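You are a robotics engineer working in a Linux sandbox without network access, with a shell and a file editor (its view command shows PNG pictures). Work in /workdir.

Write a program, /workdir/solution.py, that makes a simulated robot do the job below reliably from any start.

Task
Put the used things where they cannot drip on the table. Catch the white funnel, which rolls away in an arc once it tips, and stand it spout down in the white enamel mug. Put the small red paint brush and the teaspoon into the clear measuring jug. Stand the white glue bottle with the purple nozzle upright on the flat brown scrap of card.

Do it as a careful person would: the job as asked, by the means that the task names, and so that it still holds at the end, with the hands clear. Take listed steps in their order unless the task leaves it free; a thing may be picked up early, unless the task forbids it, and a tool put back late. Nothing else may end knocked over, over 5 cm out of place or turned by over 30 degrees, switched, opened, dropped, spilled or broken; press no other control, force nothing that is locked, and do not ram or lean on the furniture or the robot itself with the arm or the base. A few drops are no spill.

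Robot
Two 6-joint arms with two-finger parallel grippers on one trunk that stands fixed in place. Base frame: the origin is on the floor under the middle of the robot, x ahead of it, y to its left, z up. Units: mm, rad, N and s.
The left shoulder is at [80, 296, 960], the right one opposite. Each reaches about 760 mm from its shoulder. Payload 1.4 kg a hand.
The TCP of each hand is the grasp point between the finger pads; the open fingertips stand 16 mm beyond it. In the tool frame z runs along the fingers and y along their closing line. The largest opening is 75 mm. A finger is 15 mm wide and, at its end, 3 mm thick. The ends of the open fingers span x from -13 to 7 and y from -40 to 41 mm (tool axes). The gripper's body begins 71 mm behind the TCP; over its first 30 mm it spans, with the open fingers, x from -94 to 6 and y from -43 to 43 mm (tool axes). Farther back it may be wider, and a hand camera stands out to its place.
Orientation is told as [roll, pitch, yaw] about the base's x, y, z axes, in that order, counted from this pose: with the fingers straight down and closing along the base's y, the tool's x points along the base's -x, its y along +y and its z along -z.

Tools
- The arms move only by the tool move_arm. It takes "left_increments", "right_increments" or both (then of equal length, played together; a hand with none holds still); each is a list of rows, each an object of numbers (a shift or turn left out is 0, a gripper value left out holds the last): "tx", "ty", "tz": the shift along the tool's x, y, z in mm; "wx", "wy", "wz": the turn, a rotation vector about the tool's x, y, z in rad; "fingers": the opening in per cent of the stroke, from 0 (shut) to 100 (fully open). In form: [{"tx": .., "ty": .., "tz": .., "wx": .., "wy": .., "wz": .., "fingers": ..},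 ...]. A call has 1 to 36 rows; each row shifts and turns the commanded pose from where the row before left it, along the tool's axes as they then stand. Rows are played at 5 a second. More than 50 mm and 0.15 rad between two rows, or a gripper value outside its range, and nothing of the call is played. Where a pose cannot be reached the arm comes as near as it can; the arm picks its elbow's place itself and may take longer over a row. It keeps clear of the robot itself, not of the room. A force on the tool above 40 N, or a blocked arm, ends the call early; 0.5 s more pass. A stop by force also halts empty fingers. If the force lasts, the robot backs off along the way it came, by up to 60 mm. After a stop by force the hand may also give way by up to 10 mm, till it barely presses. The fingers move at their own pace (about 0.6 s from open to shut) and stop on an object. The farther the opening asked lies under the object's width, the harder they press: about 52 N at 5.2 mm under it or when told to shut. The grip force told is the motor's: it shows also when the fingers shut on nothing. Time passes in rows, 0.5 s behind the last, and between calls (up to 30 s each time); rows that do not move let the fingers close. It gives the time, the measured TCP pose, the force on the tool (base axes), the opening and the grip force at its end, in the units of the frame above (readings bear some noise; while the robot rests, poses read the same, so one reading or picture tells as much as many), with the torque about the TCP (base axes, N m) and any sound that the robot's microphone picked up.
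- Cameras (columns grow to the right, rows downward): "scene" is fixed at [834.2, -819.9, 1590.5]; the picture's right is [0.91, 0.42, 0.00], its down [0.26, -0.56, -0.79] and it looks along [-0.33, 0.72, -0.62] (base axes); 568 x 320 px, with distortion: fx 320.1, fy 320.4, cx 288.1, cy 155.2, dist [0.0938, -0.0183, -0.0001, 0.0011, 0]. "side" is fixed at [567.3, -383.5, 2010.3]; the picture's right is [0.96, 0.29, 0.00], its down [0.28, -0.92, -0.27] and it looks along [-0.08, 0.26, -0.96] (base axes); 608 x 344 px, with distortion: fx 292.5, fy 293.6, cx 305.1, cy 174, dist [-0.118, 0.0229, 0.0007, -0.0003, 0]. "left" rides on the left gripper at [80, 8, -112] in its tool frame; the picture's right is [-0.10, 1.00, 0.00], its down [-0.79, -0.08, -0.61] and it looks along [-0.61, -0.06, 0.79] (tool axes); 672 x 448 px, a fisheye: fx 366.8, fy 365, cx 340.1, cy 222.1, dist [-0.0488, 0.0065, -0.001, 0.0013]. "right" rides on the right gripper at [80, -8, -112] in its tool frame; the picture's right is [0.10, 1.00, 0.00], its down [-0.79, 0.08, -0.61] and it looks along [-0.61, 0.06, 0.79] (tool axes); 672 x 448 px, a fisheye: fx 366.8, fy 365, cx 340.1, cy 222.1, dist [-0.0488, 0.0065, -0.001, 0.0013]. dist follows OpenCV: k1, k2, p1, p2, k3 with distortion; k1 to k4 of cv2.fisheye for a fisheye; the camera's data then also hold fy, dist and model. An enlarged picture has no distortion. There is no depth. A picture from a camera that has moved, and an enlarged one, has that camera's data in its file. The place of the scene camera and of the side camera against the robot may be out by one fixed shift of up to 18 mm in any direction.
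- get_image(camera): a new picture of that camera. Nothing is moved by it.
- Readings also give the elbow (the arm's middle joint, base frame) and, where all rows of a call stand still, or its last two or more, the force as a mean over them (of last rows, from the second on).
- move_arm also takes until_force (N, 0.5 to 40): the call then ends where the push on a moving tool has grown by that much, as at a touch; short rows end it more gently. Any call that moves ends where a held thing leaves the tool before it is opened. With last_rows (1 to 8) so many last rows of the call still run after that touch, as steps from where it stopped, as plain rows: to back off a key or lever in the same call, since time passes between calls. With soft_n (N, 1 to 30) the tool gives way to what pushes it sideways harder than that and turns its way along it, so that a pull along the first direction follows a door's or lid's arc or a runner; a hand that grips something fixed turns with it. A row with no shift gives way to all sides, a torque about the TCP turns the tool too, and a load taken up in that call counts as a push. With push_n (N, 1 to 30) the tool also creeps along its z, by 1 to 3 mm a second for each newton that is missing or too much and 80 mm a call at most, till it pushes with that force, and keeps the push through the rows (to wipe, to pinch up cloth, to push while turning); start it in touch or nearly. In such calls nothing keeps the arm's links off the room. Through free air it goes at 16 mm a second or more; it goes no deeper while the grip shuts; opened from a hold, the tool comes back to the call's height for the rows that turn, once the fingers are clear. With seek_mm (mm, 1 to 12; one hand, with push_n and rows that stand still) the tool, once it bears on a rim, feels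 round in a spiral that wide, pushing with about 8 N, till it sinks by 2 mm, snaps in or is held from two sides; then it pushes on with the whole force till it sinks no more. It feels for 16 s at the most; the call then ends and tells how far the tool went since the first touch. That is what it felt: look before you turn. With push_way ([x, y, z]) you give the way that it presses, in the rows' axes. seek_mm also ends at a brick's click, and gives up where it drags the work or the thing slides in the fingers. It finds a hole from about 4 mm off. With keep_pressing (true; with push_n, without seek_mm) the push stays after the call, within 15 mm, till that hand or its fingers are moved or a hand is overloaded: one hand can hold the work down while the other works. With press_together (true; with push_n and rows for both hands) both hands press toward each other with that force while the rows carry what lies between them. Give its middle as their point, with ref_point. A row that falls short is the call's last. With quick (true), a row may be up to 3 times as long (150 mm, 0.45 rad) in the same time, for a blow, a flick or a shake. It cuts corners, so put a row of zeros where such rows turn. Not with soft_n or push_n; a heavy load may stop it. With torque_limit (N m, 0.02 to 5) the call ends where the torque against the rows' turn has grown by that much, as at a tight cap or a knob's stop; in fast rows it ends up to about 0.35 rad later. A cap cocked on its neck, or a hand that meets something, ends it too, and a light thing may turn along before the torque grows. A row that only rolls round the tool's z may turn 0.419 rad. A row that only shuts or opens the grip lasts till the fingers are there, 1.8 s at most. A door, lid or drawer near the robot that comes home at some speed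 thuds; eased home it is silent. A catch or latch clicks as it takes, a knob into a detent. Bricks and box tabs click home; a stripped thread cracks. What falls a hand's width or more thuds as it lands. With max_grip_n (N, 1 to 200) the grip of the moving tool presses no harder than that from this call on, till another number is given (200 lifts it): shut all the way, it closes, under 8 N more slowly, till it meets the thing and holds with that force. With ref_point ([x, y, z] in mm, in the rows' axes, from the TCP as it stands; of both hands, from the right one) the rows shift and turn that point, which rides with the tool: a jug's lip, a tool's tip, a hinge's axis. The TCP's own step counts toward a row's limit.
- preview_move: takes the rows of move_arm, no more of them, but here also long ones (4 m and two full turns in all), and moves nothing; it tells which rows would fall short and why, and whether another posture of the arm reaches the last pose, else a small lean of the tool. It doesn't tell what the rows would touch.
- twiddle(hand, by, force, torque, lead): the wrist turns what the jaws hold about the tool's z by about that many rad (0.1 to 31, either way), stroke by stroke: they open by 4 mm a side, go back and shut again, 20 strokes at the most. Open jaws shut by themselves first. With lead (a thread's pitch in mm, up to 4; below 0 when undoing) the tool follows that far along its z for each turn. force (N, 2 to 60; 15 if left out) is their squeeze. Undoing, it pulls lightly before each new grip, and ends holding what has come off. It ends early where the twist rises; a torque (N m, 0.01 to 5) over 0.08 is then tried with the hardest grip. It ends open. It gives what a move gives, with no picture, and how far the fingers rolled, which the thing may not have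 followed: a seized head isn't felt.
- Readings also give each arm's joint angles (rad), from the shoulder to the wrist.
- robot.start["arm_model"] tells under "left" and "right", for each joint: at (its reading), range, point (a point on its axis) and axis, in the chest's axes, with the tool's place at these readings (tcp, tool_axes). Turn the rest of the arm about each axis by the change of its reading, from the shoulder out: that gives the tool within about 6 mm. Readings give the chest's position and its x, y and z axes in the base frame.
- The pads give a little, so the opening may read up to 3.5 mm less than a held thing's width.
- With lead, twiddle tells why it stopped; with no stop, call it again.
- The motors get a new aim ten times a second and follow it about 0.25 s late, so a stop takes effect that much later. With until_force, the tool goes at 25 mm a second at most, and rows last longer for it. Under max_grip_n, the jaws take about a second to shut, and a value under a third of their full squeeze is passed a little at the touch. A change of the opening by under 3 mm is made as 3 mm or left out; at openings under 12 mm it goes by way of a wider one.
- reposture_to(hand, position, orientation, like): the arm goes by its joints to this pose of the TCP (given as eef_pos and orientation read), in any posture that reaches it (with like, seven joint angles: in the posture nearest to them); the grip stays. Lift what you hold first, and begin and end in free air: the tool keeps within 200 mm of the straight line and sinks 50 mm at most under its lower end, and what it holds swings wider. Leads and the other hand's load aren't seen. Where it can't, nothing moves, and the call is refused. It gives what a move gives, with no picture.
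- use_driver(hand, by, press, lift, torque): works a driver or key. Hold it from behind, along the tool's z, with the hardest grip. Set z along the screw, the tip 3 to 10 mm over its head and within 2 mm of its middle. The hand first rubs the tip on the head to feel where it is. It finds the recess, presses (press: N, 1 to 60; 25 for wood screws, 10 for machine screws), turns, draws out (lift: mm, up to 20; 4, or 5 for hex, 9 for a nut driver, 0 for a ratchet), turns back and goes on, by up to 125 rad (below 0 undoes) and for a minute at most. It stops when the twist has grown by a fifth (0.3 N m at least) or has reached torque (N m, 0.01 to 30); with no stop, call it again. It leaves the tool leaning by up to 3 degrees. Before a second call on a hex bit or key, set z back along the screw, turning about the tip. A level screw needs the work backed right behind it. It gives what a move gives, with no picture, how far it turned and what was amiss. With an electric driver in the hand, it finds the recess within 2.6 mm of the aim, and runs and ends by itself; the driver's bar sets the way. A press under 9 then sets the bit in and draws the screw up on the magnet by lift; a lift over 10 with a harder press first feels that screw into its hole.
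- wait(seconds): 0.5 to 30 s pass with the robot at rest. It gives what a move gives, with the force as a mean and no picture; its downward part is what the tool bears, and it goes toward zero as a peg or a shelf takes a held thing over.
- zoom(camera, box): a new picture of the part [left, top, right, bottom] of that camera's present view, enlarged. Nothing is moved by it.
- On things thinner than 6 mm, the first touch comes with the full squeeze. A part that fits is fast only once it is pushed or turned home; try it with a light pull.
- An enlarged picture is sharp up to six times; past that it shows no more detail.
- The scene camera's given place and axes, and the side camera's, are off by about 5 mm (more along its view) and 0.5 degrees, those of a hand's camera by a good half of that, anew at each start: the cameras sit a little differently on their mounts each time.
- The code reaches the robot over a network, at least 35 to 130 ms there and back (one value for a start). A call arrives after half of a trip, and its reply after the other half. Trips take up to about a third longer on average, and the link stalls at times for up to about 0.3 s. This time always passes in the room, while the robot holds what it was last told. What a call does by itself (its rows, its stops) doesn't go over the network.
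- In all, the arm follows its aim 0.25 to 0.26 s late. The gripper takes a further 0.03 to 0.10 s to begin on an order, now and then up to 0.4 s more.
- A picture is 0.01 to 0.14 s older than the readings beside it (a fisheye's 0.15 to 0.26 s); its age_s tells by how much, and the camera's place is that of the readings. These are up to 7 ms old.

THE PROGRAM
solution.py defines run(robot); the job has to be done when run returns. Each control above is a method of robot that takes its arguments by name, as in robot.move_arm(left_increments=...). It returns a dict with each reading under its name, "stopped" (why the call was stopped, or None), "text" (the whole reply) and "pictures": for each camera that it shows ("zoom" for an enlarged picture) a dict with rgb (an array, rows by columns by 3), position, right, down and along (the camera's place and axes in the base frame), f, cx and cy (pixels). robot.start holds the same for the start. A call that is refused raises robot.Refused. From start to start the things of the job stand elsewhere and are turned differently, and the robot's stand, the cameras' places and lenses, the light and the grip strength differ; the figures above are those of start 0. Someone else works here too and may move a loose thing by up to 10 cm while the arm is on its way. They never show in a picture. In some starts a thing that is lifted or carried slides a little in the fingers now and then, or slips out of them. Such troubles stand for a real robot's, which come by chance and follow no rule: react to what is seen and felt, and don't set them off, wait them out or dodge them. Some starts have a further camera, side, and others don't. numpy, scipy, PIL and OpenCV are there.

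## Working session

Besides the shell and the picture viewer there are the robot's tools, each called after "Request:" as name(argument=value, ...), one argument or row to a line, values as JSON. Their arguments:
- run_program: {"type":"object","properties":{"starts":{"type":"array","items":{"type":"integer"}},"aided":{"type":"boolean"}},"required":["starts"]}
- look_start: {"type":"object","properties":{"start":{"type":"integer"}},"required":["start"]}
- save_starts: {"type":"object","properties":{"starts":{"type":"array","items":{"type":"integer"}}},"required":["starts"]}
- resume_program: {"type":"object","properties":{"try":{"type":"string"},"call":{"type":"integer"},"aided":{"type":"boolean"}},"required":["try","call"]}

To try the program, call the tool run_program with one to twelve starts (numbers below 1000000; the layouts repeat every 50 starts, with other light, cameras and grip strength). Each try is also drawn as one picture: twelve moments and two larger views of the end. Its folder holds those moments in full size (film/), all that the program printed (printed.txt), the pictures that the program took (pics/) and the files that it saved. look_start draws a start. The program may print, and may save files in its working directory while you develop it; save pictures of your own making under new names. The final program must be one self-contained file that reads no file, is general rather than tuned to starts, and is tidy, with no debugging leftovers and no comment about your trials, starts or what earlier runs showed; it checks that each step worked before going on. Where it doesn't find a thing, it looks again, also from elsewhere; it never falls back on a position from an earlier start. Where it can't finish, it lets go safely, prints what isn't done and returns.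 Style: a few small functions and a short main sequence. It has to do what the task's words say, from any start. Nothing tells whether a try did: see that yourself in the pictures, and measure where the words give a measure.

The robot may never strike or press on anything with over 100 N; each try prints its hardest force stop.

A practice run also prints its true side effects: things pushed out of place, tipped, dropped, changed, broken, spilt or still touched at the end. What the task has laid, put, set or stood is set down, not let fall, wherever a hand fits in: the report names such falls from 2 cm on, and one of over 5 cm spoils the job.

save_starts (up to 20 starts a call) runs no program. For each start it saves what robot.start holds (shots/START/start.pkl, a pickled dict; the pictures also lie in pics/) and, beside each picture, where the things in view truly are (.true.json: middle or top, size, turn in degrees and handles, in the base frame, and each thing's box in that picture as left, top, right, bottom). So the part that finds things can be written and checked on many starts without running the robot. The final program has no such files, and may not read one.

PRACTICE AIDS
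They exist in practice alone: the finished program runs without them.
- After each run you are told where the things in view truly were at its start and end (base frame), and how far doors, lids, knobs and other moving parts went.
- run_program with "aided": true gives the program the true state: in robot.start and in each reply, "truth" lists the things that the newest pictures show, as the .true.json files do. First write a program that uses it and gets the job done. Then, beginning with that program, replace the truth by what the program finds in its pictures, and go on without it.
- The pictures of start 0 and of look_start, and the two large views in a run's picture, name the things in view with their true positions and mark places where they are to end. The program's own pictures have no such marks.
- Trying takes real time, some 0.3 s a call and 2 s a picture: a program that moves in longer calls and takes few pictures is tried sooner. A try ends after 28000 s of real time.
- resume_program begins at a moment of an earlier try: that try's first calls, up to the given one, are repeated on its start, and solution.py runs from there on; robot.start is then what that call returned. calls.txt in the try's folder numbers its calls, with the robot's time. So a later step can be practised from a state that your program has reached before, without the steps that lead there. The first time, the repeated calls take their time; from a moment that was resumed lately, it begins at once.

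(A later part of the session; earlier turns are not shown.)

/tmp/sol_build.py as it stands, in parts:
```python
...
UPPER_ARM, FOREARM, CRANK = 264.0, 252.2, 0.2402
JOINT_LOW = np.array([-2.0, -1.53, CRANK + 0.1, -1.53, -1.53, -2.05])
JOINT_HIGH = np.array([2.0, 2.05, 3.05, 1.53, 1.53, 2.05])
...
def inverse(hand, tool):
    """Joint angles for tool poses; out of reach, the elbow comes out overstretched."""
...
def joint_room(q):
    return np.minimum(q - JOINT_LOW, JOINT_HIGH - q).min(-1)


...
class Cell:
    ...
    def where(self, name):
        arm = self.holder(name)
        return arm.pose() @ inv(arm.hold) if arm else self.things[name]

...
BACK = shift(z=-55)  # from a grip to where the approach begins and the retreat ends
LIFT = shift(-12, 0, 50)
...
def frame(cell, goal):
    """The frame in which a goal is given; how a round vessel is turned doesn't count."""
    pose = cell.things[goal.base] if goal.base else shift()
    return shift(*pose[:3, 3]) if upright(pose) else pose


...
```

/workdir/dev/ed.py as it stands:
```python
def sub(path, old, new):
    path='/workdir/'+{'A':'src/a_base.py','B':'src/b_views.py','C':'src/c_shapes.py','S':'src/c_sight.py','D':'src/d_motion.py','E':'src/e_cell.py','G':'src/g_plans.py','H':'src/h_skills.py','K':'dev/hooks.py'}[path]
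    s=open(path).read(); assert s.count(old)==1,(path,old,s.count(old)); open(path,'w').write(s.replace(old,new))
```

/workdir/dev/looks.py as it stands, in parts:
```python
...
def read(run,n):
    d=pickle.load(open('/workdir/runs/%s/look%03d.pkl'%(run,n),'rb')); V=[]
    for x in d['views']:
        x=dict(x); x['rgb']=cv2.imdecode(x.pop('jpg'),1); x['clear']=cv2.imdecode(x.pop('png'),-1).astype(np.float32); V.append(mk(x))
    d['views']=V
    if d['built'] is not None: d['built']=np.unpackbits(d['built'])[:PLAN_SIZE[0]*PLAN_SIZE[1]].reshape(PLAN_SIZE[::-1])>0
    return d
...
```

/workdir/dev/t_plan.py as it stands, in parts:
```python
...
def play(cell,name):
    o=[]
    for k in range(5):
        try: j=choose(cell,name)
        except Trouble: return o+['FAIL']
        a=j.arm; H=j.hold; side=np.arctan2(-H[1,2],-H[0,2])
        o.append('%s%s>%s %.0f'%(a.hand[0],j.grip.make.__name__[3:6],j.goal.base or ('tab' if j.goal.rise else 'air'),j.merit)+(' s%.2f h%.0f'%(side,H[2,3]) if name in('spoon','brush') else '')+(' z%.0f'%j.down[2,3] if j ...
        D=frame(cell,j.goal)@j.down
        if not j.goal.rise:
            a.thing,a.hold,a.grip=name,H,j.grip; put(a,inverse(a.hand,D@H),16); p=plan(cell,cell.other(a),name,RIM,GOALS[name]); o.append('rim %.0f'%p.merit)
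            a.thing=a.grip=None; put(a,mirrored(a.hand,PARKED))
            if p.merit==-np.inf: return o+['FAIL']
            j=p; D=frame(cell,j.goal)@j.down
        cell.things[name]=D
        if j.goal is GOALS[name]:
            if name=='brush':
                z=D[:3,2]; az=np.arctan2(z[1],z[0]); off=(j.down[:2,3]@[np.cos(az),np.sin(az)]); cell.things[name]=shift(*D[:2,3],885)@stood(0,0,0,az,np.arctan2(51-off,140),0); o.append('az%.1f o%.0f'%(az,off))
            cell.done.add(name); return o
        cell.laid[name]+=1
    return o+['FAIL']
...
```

```bash
cd /workdir/runs; grep -n -E "TROUBLE|PICK_UP|CARRY|SET_DOWN|plan bottle|GIVE" 019_start17/log.txt | tail -50 | cut -c1-220
```

```text
164: 329 1362 PICK_UP spoon
184: 366 1395 CARRY spoon
191: 375 1409 SET_DOWN ('right', 'by_handle', None)
205: 396 1433 PICK_UP spoon
224: 424 1461 CARRY spoon
233: 437 1476 SET_DOWN ('right', 'by_handle', 'jug')
246: 473 1529 PICK_UP bottle
248: 473 1531  plan bottle left by_body card 23.15 tool z [0.4 -0.8 -0.4] [0.9 -0.1 -0.4] down [726 92.6 883] [0.0 0.0 1.0]
249: 473 1532  plan bottle left by_cap card 25.97 tool z [0.8 0.6 -0.2] [1.0 0.2 -0.2] down [726 107 883] [0.0 0.0 1.0]
250: 473 1534  plan bottle right by_cap card 17.62 tool z [0.5 0.8 0.0] [0.9 0.5 0.0] down [719 85.8 883] [0.0 0.0 1.0]
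268: 502 1560 CARRY bottle
270: 502 1562  plan bottle left by_cap card 32.00 tool z [0.8 0.6 -0.2] [1.0 0.2 -0.2] down [726 107 883] [0.0 0.0 1.0]
272: 511 1569 !! TROUBLE in send : the left arm stopped: stopped in row 16 (left hand): the arm was blocked; the commanded pose is now the measured one
275: 512 1570 CARRY bottle
277: 512 1572  plan bottle left by_cap card 32.00 tool z [1.0 0.2 -0.2] [1.0 0.2 -0.2] down [726 107 883] [0.0 0.0 1.0]
284: 519 1582 SET_DOWN ('left', 'by_cap', 'card')
285: 523 1584 !! TROUBLE in send : the left arm stopped: stopped in row 10 (left hand): the force on the tool passed its limit at 40 N (the readings are from after the stop); the commanded pose is now the measured one
288: 525 1586 CARRY bottle
290: 525 1589  plan bottle left by_cap card 32.00 tool z [1.0 0.2 -0.2] [1.0 0.2 -0.2] down [726 107 883] [0.0 0.0 1.0]
297: 531 1597 SET_DOWN ('left', 'by_cap', 'card')
298: 534 1598 !! TROUBLE in send : the left arm stopped: stopped in row 3 (left hand): the force on the tool passed its limit at 40 N (the readings are from after the stop); the commanded pose is now the measured one
301: 536 1599 CARRY bottle
303: 536 1600  plan bottle left by_cap card 31.98 tool z [1.0 0.2 -0.2] [1.0 0.2 -0.2] down [726 108 883] [0.0 0.0 1.0]
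305: 538 1602 !! TROUBLE in send : the left arm stopped: stopped in row 2 (left hand): the force on the tool passed its limit at 40 N (the readings are from after the stop); the commanded pose is now the measured one
308: 538 1602 CARRY bottle
310: 538 1604  plan bottle left by_cap card 31.99 tool z [0.9 0.2 -0.3] [1.0 -0.0 -0.2] down [726 107 883] [0.0 0.0 1.0]
312: 544 1608 !! TROUBLE in send : the left arm stopped: stopped in row 3 (left hand): the arm was blocked; the commanded pose is now the measured one
315: 545 1608 CARRY bottle
317: 545 1610  plan bottle left by_cap card 31.99 tool z [1.0 -0.0 -0.2] [1.0 0.2 -0.2] down [726 107 883] [0.0 0.0 1.0]
324: 551 1617 SET_DOWN ('left', 'by_cap', 'card')
325: 552 1618 !! TROUBLE in send : the left arm stopped: stopped in row 2 (left hand): the force on the tool passed its limit at 40 N (the readings are from after the stop); the commanded pose is now the measured one
326: 555 1620 !! TROUBLE in send : the left arm stopped: stopped in row 6 (left hand): the arm was blocked; the commanded pose is now the measured one
329: 556 1620 CARRY bottle
331: 556 1621  plan bottle left by_cap card 31.94 tool z [0.9 0.2 -0.2] [1.0 0.2 -0.2] down [726 107 883] [-0.0 0.0 1.0]
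338: 562 1628 SET_DOWN ('left', 'by_cap', 'card')
339: 566 1630 !! TROUBLE in send : the left arm stopped: stopped in row 14 (left hand): the force on the tool passed its limit at 40 N (the readings are from after the stop); the commanded pose is now the measured one
341: 570 1633 !! TROUBLE in send : the left arm stopped: stopped in row 1 (left hand): the arm was blocked; the commanded pose is now the measured one
344: 571 1633 CARRY bottle
346: 571 1635  plan bottle left by_cap card 31.99 tool z [1.0 0.2 -0.2] [1.0 0.0 -0.2] down [726 107 883] [-0.0 0.0 1.0]
353: 578 1641 SET_DOWN ('left', 'by_cap', 'card')
354: 580 1642 !! TROUBLE in send : the left arm stopped: stopped in row 3 (left hand): the arm was blocked; the commanded pose is now the measured one
356: 583 1645 !! TROUBLE in send : the left arm stopped: stopped in row 1 (left hand): the arm was blocked; the commanded pose is now the measured one
357: 583 1645 GIVE_UP bottle
359: 584 1645 CARRY bottle
361: 584 1647  plan bottle left by_cap 50 19.25 tool z [1.0 0.0 -0.2] [0.8 -0.5 -0.2] down [463 450 881] [0.0 0.0 1.0]
363: 591 1651 !! TROUBLE in send : the left arm stopped: stopped in row 23 (left hand): the arm was blocked; the commanded pose is now the measured one
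364: 591 1651 GIVE_UP bottle
366: 592 1651 CARRY bottle
368: 592 1652  plan bottle left by_cap 50 19.25 tool z [0.9 0.2 0.3] [0.8 -0.5 -0.2] down [463 450 881] [0.0 0.0 1.0]
374: 600 1660 SET_DOWN ('left', 'by_cap', None)
```

```bash
cd /workdir/dev; export OMP_NUM_THREADS=1; python - <<'E'
from ed import sub
sub('A','''def joint_room(q):
    return np.minimum(q - JOINT_LOW, JOINT_HIGH - q).min(-1)''','''def joint_room(q):
    """How far the joints are from their ends. A nearly straight elbow bears and feels badly, so it counts as nearer."""
    return np.minimum((q - JOINT_LOW - [0, 0, 0.1, 0, 0, 0]) * [1, 1, 0.4, 1, 1, 1], JOINT_HIGH - q).min(-1)''')
E
python - <<'E'
s=open('t_plan.py').read()
s=s.replace("        D=frame(cell,j.goal)@j.down\n        if not","        D=frame(cell,j.goal)@j.down; T=cell.where(name)@H\n        o.append('b%.2f/%.2f'%(inverse(a.hand,np.array([T,T@BACK,LIFT@T]))[:,2].min()-CRANK,inverse(a.hand,np.array([D@H,frame(cell,j.goal)@j.above@H]))[:,2].min()-CRANK))\n        if not")
open('t_plan.py','w').write(s)
E
(python t_plan.py 0 25 > /tmp/p0.txt &  python t_plan.py 25 50 > /tmp/p1.txt; wait); cat /tmp/p0.txt /tmp/p1.txt | sed -E 's/ s-?[0-9.]+ h[0-9]+//g; s/ az[-0-9.]+ o[-0-9]+//' | cut -c1-220
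```

```text
Still running in the background as job /tmp/bash_jobs.1000/b0166fc57776 (pid 15782).
```

```bash
cd /workdir/runs; grep -n -E "TROUBLE|plan spoon|IN_PLACE|locate (spoon|jug|brush)" 019_start26/log.txt | tail -70 | cut -c1-200
```

```text
161: 322 1292  plan spoon left by_handle 50 31.92 tool z [0.7 -0.1 -0.7] [0.4 -0.6 -0.7] down [394 -19.9 888] [0.5 -0.9 0.0]
177: 354 1324    locate jug 0.59  moved 0.0 err [1.0 0.2 1.5] true tilt 0 yaw 0.0 low 0
179: 354 1324    locate spoon 0.56  moved 1.5 err [-1.1 3.0 -0.3] true tilt 5 yaw 121.0 low -1
183: 354 1340  plan spoon left by_handle 50 26.51 tool z [0.3 -0.6 -0.7] [0.3 -0.6 -0.7] down [394 -21.0 888] [0.5 -0.9 0.0]
184: 354 1346  plan spoon right by_handle 50 24.80 tool z [0.3 -0.4 -0.8] [-0.1 -0.5 -0.8] down [485 -384 888] [-0.3 -0.9 0.0]
189: 377 1360    locate spoon 0.57  moved 8.9 err [2.1 -5.3 -0.3] true tilt 5 yaw 121.0 low -1
193: 382 1364    locate spoon 0.63  moved 1.0 err [1.7 -4.4 -0.3] true tilt 5 yaw 121.0 low -1
203: 394 1377  plan spoon left by_handle 50 31.99 tool z [0.4 -0.6 -0.7] [0.4 -0.6 -0.7] down [394 -20.6 888] [0.5 -0.9 0.0]
218: 424 1404    locate jug 0.59  moved 0.0 err [1.0 0.2 1.5] true tilt 0 yaw 0.0 low 0
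220: 424 1404    locate spoon 0.55  moved 1.7 err [-1.5 3.1 -0.3] true tilt 5 yaw 121.0 low -1
224: 424 1424  plan spoon left by_handle 50 27.27 tool z [0.3 -0.5 -0.8] [0.3 -0.5 -0.8] down [394 -20.1 888] [0.5 -0.9 0.0]
225: 424 1431  plan spoon right by_handle 50 24.53 tool z [0.2 -0.3 -0.9] [-0.1 -0.3 -0.9] down [469 -385 888] [-0.4 -0.9 0.0]
230: 447 1445    locate spoon 0.57  moved 1.1 err [-2.2 4.0 -0.3] true tilt 5 yaw 121.0 low -1
234: 452 1450    locate spoon 0.61  moved 7.9 err [1.0 -3.2 -0.3] true tilt 5 yaw 121.0 low -1
244: 463 1463  plan spoon left by_handle 50 31.91 tool z [0.3 -0.5 -0.8] [0.3 -0.5 -0.8] down [394 -19.9 888] [0.5 -0.9 0.0]
259: 493 1493    locate jug 0.59  moved 0.0 err [1.0 0.2 1.5] true tilt 0 yaw 0.0 low 0
261: 493 1493    locate spoon 0.56  moved 1.5 err [-1.5 2.7 -0.3] true tilt 5 yaw 121.0 low -1
265: 493 1503  plan spoon left by_handle 50 25.89 tool z [0.3 -0.6 -0.7] [0.3 -0.6 -0.7] down [394 -19.4 888] [0.5 -0.9 0.0]
266: 493 1506  plan spoon right by_handle 50 24.70 tool z [0.3 -0.4 -0.8] [-0.1 -0.5 -0.8] down [486 -384 888] [-0.3 -0.9 0.0]
271: 515 1520    locate spoon 0.57  moved 8.9 err [1.9 -5.6 -0.3] true tilt 5 yaw 121.0 low -1
275: 520 1527    locate spoon 0.57  moved 0.2 err [2.1 -5.4 -0.3] true tilt 5 yaw 121.0 low -1
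280: 530 1533 !! TROUBLE in send : the left arm stopped: stopped in row 7 (left hand): the held thing left the tool; the commanded pose is now the measured one
299: 610 1615 IN_PLACE spoon False best 0.55 err [-0.9 2.0 -0.6] true tilt 18 yaw 122.0 low -4 est tilt 90
301: 621 1627    locate jug 0.59  moved 0.0 err [1.1 0.2 1.5] true tilt 0 yaw 0.0 low 0
303: 621 1628    locate spoon 0.53  moved 1.9 err [-1.6 3.7 -0.6] true tilt 18 yaw 122.0 low -4
307: 621 1633  plan spoon right by_handle jug -60.99 tool z [0.5 -0.1 -0.9] [0.7 0.7 -0.2] down [517 -171 916] [0.4 0.2 0.9]
308: 621 1638  plan spoon left by_handle 50 27.13 tool z [0.3 -0.5 -0.8] [0.3 -0.5 -0.8] down [394 -19.6 888] [0.5 -0.9 0.0]
309: 621 1641  plan spoon right by_handle 50 26.34 tool z [0.2 -0.3 -0.9] [-0.1 -0.3 -0.9] down [487 -384 888] [-0.3 -0.9 0.0]
314: 644 1655    locate spoon 0.54  moved 0.0 err [-1.6 3.6 -0.6] true tilt 18 yaw 122.0 low -4
318: 648 1660    locate spoon 0.55  moved 4.3 err [-0.6 -0.5 -0.6] true tilt 18 yaw 122.0 low -4
328: 659 1671  plan spoon left by_handle 50 31.62 tool z [0.3 -0.5 -0.8] [0.3 -0.5 -0.8] down [394 -16.7 888] [0.5 -0.9 0.0]
343: 689 1698    locate jug 0.59  moved 0.0 err [1.1 0.1 1.5] true tilt 0 yaw 0.0 low 0
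345: 689 1698    locate spoon 0.53  moved 16.0 err [-3.4 4.1 -0.3] true tilt 18 yaw 138.0 low -4
349: 689 1707  plan spoon left by_handle 50 27.06 tool z [0.5 -0.5 -0.7] [0.3 -0.6 -0.7] down [394 -20.2 888] [0.5 -0.9 0.0]
350: 689 1710  plan spoon right by_handle 50 25.62 tool z [0.4 -0.3 -0.9] [-0.1 -0.5 -0.9] down [487 -384 888] [-0.3 -0.9 0.0]
355: 711 1722    locate spoon 0.55  moved 10.1 err [1.3 -4.8 -0.3] true tilt 18 yaw 138.0 low -4
359: 716 1727    locate spoon 0.62  moved 1.1 err [1.0 -3.7 -0.3] true tilt 18 yaw 138.0 low -4
369: 727 1738  plan spoon left by_handle 50 31.91 tool z [0.5 -0.5 -0.7] [0.3 -0.6 -0.7] down [394 -19.7 888] [0.5 -0.9 0.0]
385: 756 1761    locate jug 0.59  moved 0.0 err [1.1 0.1 1.5] true tilt 0 yaw 0.0 low 0
387: 756 1761    locate spoon 0.53  moved 0.9 err [-1.4 4.4 -0.3] true tilt 18 yaw 123.0 low -4
391: 756 1769  plan spoon left by_handle 50 27.11 tool z [0.3 -0.6 -0.7] [0.3 -0.6 -0.7] down [394 -20.3 888] [0.5 -0.9 0.0]
392: 756 1772  plan spoon right by_handle 50 24.57 tool z [0.3 -0.5 -0.8] [-0.1 -0.5 -0.8] down [486 -384 888] [-0.3 -0.9 0.0]
397: 777 1784    locate spoon 0.52  moved 1.9 err [-1.6 2.5 -0.3] true tilt 18 yaw 123.0 low -4
401: 782 1788    locate spoon 0.60  moved 8.2 err [2.1 -4.8 -0.3] true tilt 18 yaw 123.0 low -4
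411: 794 1800  plan spoon left by_handle 50 31.95 tool z [0.4 -0.6 -0.7] [0.3 -0.6 -0.7] down [394 -20.3 888] [0.5 -0.9 0.0]
426: 823 1824    locate jug 0.59  moved 0.0 err [1.1 0.1 1.5] true tilt 0 yaw 0.0 low 0
428: 823 1824    locate spoon 0.54  moved 14.1 err [-3.3 5.9 -0.3] true tilt 18 yaw 134.0 low -4
432: 823 1833  plan spoon left by_handle 50 26.17 tool z [0.4 -0.5 -0.7] [0.3 -0.6 -0.7] down [394 -19.8 888] [0.5 -0.9 0.0]
433: 823 1836  plan spoon right by_handle 50 23.64 tool z [0.4 -0.5 -0.8] [0.3 0.6 -0.8] down [437 -515 888] [0.4 0.9 0.0]
438: 844 1849    locate spoon 0.52  moved 2.4 err [-3.5 3.7 -0.3] true tilt 18 yaw 134.0 low -4
442: 849 1853    locate spoon 0.57  moved 11.0 err [1.9 -5.8 -0.3] true tilt 18 yaw 134.0 low -4
452: 862 1866  plan spoon left by_handle 50 31.99 tool z [0.4 -0.5 -0.7] [0.3 -0.6 -0.7] down [394 -20.5 888] [0.5 -0.9 0.0]
467: 891 1891    locate jug 0.59  moved 0.0 err [1.1 0.1 1.5] true tilt 0 yaw 0.0 low 0
469: 891 1892    locate spoon 0.52  moved 5.1 err [-1.9 5.2 -0.3] true tilt 18 yaw 122.0 low -4
473: 891 1900  plan spoon left by_handle 50 27.10 tool z [0.3 -0.6 -0.7] [0.3 -0.6 -0.7] down [395 -22.1 888] [0.5 -0.9 0.0]
474: 891 1903  plan spoon right by_handle 50 21.87 tool z [0.3 -0.4 -0.9] [-0.1 -0.5 -0.9] down [499 -383 888] [-0.3 -1.0 0.0]
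479: 913 1915    locate spoon 0.54  moved 10.9 err [2.1 -4.9 -0.3] true tilt 18 yaw 122.0 low -4
483: 918 1920    locate spoon 0.57  moved 0.6 err [1.5 -5.0 -0.3] true tilt 18 yaw 122.0 low -4
493: 928 1930  plan spoon left by_handle 50 31.98 tool z [0.4 -0.6 -0.7] [0.4 -0.6 -0.7] down [394 -20.5 888] [0.5 -0.9 0.0]
508: 957 1954    locate jug 0.59  moved 0.0 err [1.1 0.1 1.5] true tilt 0 yaw 0.0 low 0
510: 957 1954    locate spoon 0.53  moved 2.2 err [-1.3 4.9 -0.3] true tilt 18 yaw 123.0 low -4
514: 957 1962  plan spoon left by_handle 50 1.40 tool z [0.3 -0.6 -0.7] [0.7 -0.0 -0.7] down [360 -80.8 888] [1.0 0.0 0.0]
515: 957 1965  plan spoon right by_handle 50 26.59 tool z [0.2 -0.3 -0.9] [-0.1 -0.3 -0.9] down [488 -384 888] [-0.3 -0.9 0.0]
520: 980 1978    locate spoon 0.61  moved 3.5 err [-0.4 1.5 -0.3] true tilt 18 yaw 123.0 low -4
524: 986 1984    locate spoon 0.61  moved 2.3 err [0.0 -0.7 -0.3] true tilt 18 yaw 123.0 low -4
529: 994 1988 !! TROUBLE in send : the right arm stopped: stopped in row 4 (right hand): the held thing left the tool; the commanded pose is now the measured one
548:1075 2051 IN_PLACE spoon False best 0.56 err [1.7 -2.8 -0.6] true tilt 5 yaw 125.0 low -1 est tilt 90
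553:1085 2060    locate jug 0.59  moved 0.0 err [1.1 0.1 1.5] true tilt 0 yaw 0.0 low 0
555:1085 2060    locate spoon 0.56  moved 7.2 err [-1.6 3.5 -0.6] true tilt 5 yaw 125.0 low -1
599:1148 2122 IN_PLACE bottle True best 0.52 err [-2.5 -2.8 -2.5] true tilt 0 yaw 86.0 low 3 est tilt 0
```

```bash
cat /tmp/bash_jobs.1000/b0166fc57776/stdout; cat /tmp/bash_jobs.1000/b0166fc57776/stderr
```

```text
0 fun: rspo>air 32 b1.24/1.60 rim 30 | bru: rhan>jug 19 z19 b0.57/1.18 | spo: rhan>jug 23 z18 b0.95/0.62 | bot: lbod>card 30 b2.31/0.61
1 fun: rspo>air 32 b0.96/1.86 rim 30 | bru: rhan>jug 28 z8 b1.46/0.64 | spo: rhan>tab 23 b0.53/0.94 rhan>jug 22 z16 b0.85/0.67 | bot: lcap>card 26 b1.95/0.66
2 fun: rspo>air 32 b0.61/1.82 rim 30 | bru: rhan>jug 26 z8 b1.43/0.63 | spo: rhan>tab 23 b0.56/0.96 rhan>jug 19 z19 b0.87/0.54 | bot: lbod>card 32 b1.98/0.77
3 fun: rspo>air 32 b1.49/1.13 rim 30 | bru: rhan>jug 26 z9 b1.89/0.84 | spo: lhan>tab 28 b0.74/1.35 rhan>jug 20 z20 b0.80/1.12 | bot: lbod>card 32 b2.32/1.05
4 fun: rspo>air 32 b1.14/1.34 rim 30 | bru: rhan>jug 28 z8 b1.13/0.65 | spo: rhan>tab 28 b1.18/0.92 rhan>jug 20 z19 b0.83/1.10 | bot: lbod>card 30 b2.22/0.60
5 fun: rspo>air 32 b1.42/1.58 rim 30 | bru: rhan>jug 28 z8 b1.24/0.73 | spo: rhan>jug 27 z8 b0.93/0.68 | bot: lcap>card 26 b1.85/0.95
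6 fun: rspo>air 32 b0.80/1.35 rim 30 | bru: rhan>jug 28 z8 b1.22/1.08 | spo: lhan>tab 28 b0.65/1.45 rhan>jug 19 z19 b0.81/1.10 | bot: lbod>card 32 b2.17/0.68
7 fun: rspo>air 32 b0.95/1.76 rim 30 | bru: rhan>tab 29 b0.87/0.91 rhan>jug 25 z11 b0.82/1.01 | spo: lhan>tab 27 b1.07/0.95 rhan>jug 20 z18 b0.81/0.69 | bot: lbod>card 32 b2.13/0.67
8 fun: rspo>air 32 b1.08/0.80 rim 30 | bru: rhan>jug 18 z9 b0.94/1.18 | spo: rhan>tab 27 b0.57/0.92 rhan>jug 16 z20 b0.82/0.58 | bot: lcap>card 26 b2.31/0.95
9 fun: rspo>air 32 b0.67/1.19 rim 30 | bru: rhan>jug 25 z9 b0.79/1.51 | spo: rhan>tab 24 b0.62/0.99 rhan>jug 22 z19 b0.80/1.06 | bot: lbod>card 30 b1.89/0.63
10 fun: rspo>air 32 b1.52/1.35 rim 30 | bru: rhan>jug 23 z11 b0.86/0.93 | spo: rhan>tab 27 b0.74/0.89 rhan>jug 20 z20 b0.82/0.61 | bot: lbod>card 30 b1.97/0.62
11 fun: rspo>air 32 b0.69/1.23 rim 30 | bru: rhan>jug 27 z8 b0.97/0.93 | spo: lhan>tab 28 b0.81/1.45 rhan>jug 20 z19 b0.82/1.16 | bot: lcap>card 26 b2.26/0.71
12 fun: rspo>air 32 b1.02/1.31 rim 30 | bru: rhan>tab 26 b0.63/1.03 rhan>jug 24 z8 b0.82/1.34 | spo: rhan>jug 4 z27 b0.53/0.44 | bot: lbod>card 32 b1.67/1.03
13 fun: rspo>air 32 b0.66/1.14 rim 30 | bru: rhan>jug 14 z10 b1.85/0.60 | spo: lhan>tab 27 b0.88/0.99 rhan>jug 12 z26 b0.81/0.81 | bot: lbod>card 31 b2.33/0.69
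14 fun: rspo>air 32 b1.07/1.50 rim 30 | bru: rhan>jug 27 z8 b1.04/0.72 | spo: lhan>tab 27 b0.55/0.76 rhan>jug 20 z19 b0.81/0.60 | bot: lbod>card 29 b2.08/0.59
15 fun: rspo>air 32 b1.18/1.58 rim 30 | bru: rhan>jug 26 z8 b1.45/1.29 | spo: rhan>jug 23 z13 b1.28/0.63 | bot: rbod>card 27 b0.89/0.62
16 fun: rspo>air 31 b0.60/1.27 rim 30 | bru: rhan>jug 24 z8 b0.79/0.72 | spo: rhan>jug 18 z18 b1.35/0.52 | bot: lbod>card 32 b1.31/0.94
17 fun: rspo>air 32 b0.76/1.39 rim 30 | bru: rhan>jug 24 z15 b0.68/1.07 | spo: rhan>tab 27 b0.96/0.91 rhan>jug 6 z25 b0.81/0.70 | bot: lcap>card 26 b2.29/0.63
18 fun: rspo>air 32 b0.63/1.10 rim 30 | bru: rhan>jug 27 z14 b1.42/0.71 | spo: rhan>jug 24 z15 b0.90/0.96 | bot: lcap>card 26 b1.99/0.72
19 fun: rspo>air 32 b0.93/1.35 rim 30 | bru: rhan>jug 27 z13 b1.07/0.71 | spo: rhan>jug 17 z18 b1.10/0.80 | bot: lcap>card 26 b2.29/0.88
20 fun: rspo>air 32 b0.64/1.18 rim 30 | bru: rhan>jug 27 z8 b1.32/0.62 | spo: lhan>tab 26 b0.78/0.63 rhan>jug 17 z20 b0.82/0.63 | bot: lbod>card 32 b2.03/0.86
21 fun: rspo>air 32 b0.61/1.26 rim 30 | bru: rhan>jug 27 z8 b0.99/0.78 | spo: rhan>tab 23 b0.64/0.99 rhan>jug 18 z20 b0.80/0.91 | bot: lbod>card 32 b2.01/0.60
22 fun: rspo>air 32 b0.61/1.08 rim 30 | bru: rhan>jug 24 z16 b0.76/0.80 | spo: rhan>tab 27 b0.91/0.92 rhan>jug 14 z23 b0.81/0.62 | bot: lbod>card 31 b2.12/0.62
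23 fun: rspo>air 32 b1.23/1.22 rim 30 | bru: rhan>jug 24 z8 b1.66/0.62 | spo: rhan>tab 25 b1.42/0.96 rhan>jug 19 z20 b0.81/0.75 | bot: lcap>card 26 b2.30/0.81
24 fun: rspo>air 32 b0.85/1.51 rim 30 | bru: rhan>jug 12 z16 b2.14/0.88 | spo: rhan>jug 27 z8 b1.25/1.05 | bot: rbod>card 27 b0.92/0.60
25 fun: rspo>air 32 b0.99/1.57 rim 30 | bru: rhan>jug 28 z8 b1.36/1.09 | spo: rhan>jug 24 z8 b1.18/0.85 | bot: lbod>card 32 b1.86/0.65
26 fun: rspo>air 32 b0.67/1.45 rim 30 | bru: rhan>jug 28 z8 b1.26/1.34 | spo: lhan>tab 27 b0.99/1.00 lhan>tab 27 b1.06/1.00 lhan>tab 27 b1.06/1.00 lhan>tab 26 b0.96/0.92 lhan>tab 26 b1.06/0.96 FAIL | bot: lcap>card 26 b2
27 fun: rspo>air 32 b1.22/0.88 rim 30 | bru: rhan>jug 26 z13 b1.00/1.20 | spo: rhan>tab 27 b0.57/0.92 rhan>jug 21 z18 b0.82/0.70 | bot: rbod>card 30 b1.39/0.66
28 fun: rspo>air 32 b1.09/1.70 rim 30 | bru: rhan>jug 27 z8 b1.40/1.18 | spo: rhan>tab 26 b0.69/0.91 rhan>jug 20 z20 b0.82/0.86 | bot: lcap>card 26 b2.38/0.62
29 fun: rspo>air 32 b1.16/0.91 rim 30 | bru: rhan>jug 27 z8 b1.20/0.87 | spo: rhan>tab 26 b0.66/0.92 rhan>jug 19 z18 b0.81/0.57 | bot: lbod>card 31 b1.57/0.66
30 fun: rspo>air 32 b0.74/1.59 rim 30 | bru: rhan>tab 29 b1.28/0.91 rhan>jug 26 z8 b0.82/0.99 | spo: lhan>tab 28 b0.94/0.65 rhan>jug 15 z20 b0.80/0.77 | bot: lbod>card 32 b2.17/0.93
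31 fun: rspo>air 32 b0.97/1.81 rim 30 | bru: rhan>jug 27 z8 b0.94/0.88 | spo: rhan>jug 20 z18 b0.79/0.66 | bot: lcap>card 26 b2.35/0.63
32 fun: rspo>air 32 b0.61/1.87 rim 30 | bru: rhan>jug 27 z12 b1.44/1.07 | spo: lhan>tab 28 b1.54/0.71 rhan>jug 22 z17 b0.82/0.72 | bot: lcap>card 26 b1.82/0.91
33 fun: rspo>air 32 b1.29/1.49 rim 30 | bru: rhan>jug 27 z8 b1.06/0.90 | spo: rhan>jug 19 z10 b1.93/0.76 | bot: lbod>card 32 b2.21/0.98
34 fun: rspo>air 32 b0.91/1.37 rim 30 | bru: rhan>jug 28 z8 b1.61/0.60 | spo: lhan>tab 27 b1.18/1.00 rhan>jug 16 z20 b0.82/0.81 | bot: lcap>card 26 b2.15/0.77
35 fun: rspo>air 32 b0.63/1.39 rim 30 | bru: rhan>jug 27 z8 b0.98/0.82 | spo: rhan>jug 22 z17 b0.86/0.64 | bot: lbod>card 31 b1.38/0.67
36 fun: rspo>air 32 b0.75/0.94 rim 30 | bru: rhan>jug 28 z8 b1.07/0.73 | spo: rhan>jug 9 z18 b1.24/0.90 | bot: lbod>card 31 b2.23/0.64
37 fun: rspo>air 32 b0.61/1.77 rim 30 | bru: rhan>tab 28 b1.16/0.91 rhan>jug 25 z8 b0.82/0.96 | spo: rhan>tab 25 b0.55/0.95 rhan>jug 21 z19 b0.81/0.76 | bot: lcap>card 26 b2.13/0.83
38 fun: rspo>air 32 b0.71/1.37 rim 30 | bru: rhan>jug 25 z8 b1.30/0.85 | spo: rhan>jug 3 z21 b0.66/0.44 | bot: lbod>card 31 b2.03/0.91
39 fun: rspo>air 32 b1.02/1.21 rim 30 | bru: rhan>tab 28 b1.10/0.91 rhan>jug 25 z12 b0.82/1.35 | spo: rhan>jug 27 z9 b1.03/0.63 | bot: lcap>card 17 b1.94/0.60
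40 fun: rspo>air 32 b1.10/1.23 rim 30 | bru: rhan>tab 28 b1.42/0.92 rhan>jug 25 z15 b0.82/1.05 | spo: rhan>tab 28 b0.94/0.91 rhan>jug 20 z19 b0.81/0.77 | bot: lbod>card 32 b2.19/0.80
41 fun: rspo>air 31 b0.60/1.45 rim 30 | bru: rhan>jug 22 z13 b0.86/1.16 | spo: rhan>tab 23 b0.54/0.97 rhan>jug 8 z22 b0.71/0.88 | bot: lcap>card 26 b2.31/0.81
42 fun: rspo>air 32 b0.92/1.64 rim 30 | bru: rhan>tab 28 b1.05/0.92 rhan>jug 25 z15 b0.82/0.82 | spo: lhan>tab 28 b0.61/0.97 rhan>jug 15 z21 b0.80/0.56 | bot: lbod>card 30 b2.07/0.62
43 fun: rspo>air 32 b1.27/1.27 rim 30 | bru: rhan>jug 26 z8 b1.50/0.70 | spo: lhan>tab 28 b1.00/1.01 rhan>jug 18 z20 b0.81/0.74 | bot: lbod>card 31 b2.10/0.69
44 fun: rspo>air 32 b1.49/1.73 rim 30 | bru: rhan>jug 28 z8 b1.23/1.17 | spo: rhan>jug 26 z8 b1.74/1.19 | bot: lbod>card 31 b2.02/0.60
45 fun: rspo>air 32 b1.16/1.44 rim 30 | bru: rhan>jug 28 z9 b1.29/0.87 | spo: rhan>jug 11 z20 b0.65/1.01 | bot: lcap>card 26 b2.14/0.93
46 fun: rspo>air 32 b0.96/1.46 rim 30 | bru: rhan>jug 28 z8 b1.03/0.67 | spo: rhan>tab 27 b1.08/0.92 rhan>jug 7 z21 b0.77/0.92 | bot: lbod>card 32 b2.08/0.82
47 fun: rspo>air 32 b0.86/0.85 rim 30 | bru: rhan>jug 26 z8 b0.96/1.13 | spo: rhan>tab 27 b0.65/0.87 rhan>jug 18 z19 b0.81/0.61 | bot: lbod>card 32 b2.13/0.75
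48 fun: rspo>air 32 b0.76/1.63 rim 30 | bru: rhan>jug 21 z19 b1.05/1.14 | spo: rhan>jug 10 z20 b0.63/0.96 | bot: lbod>card 32 b2.11/0.80
49 fun: rspo>air 32 b0.96/1.65 rim 30 | bru: rhan>jug 19 z13 b0.69/0.72 | spo: rhan>jug 15 z21 b0.93/0.48 | bot: lbod>card 30 b2.30/0.62
```

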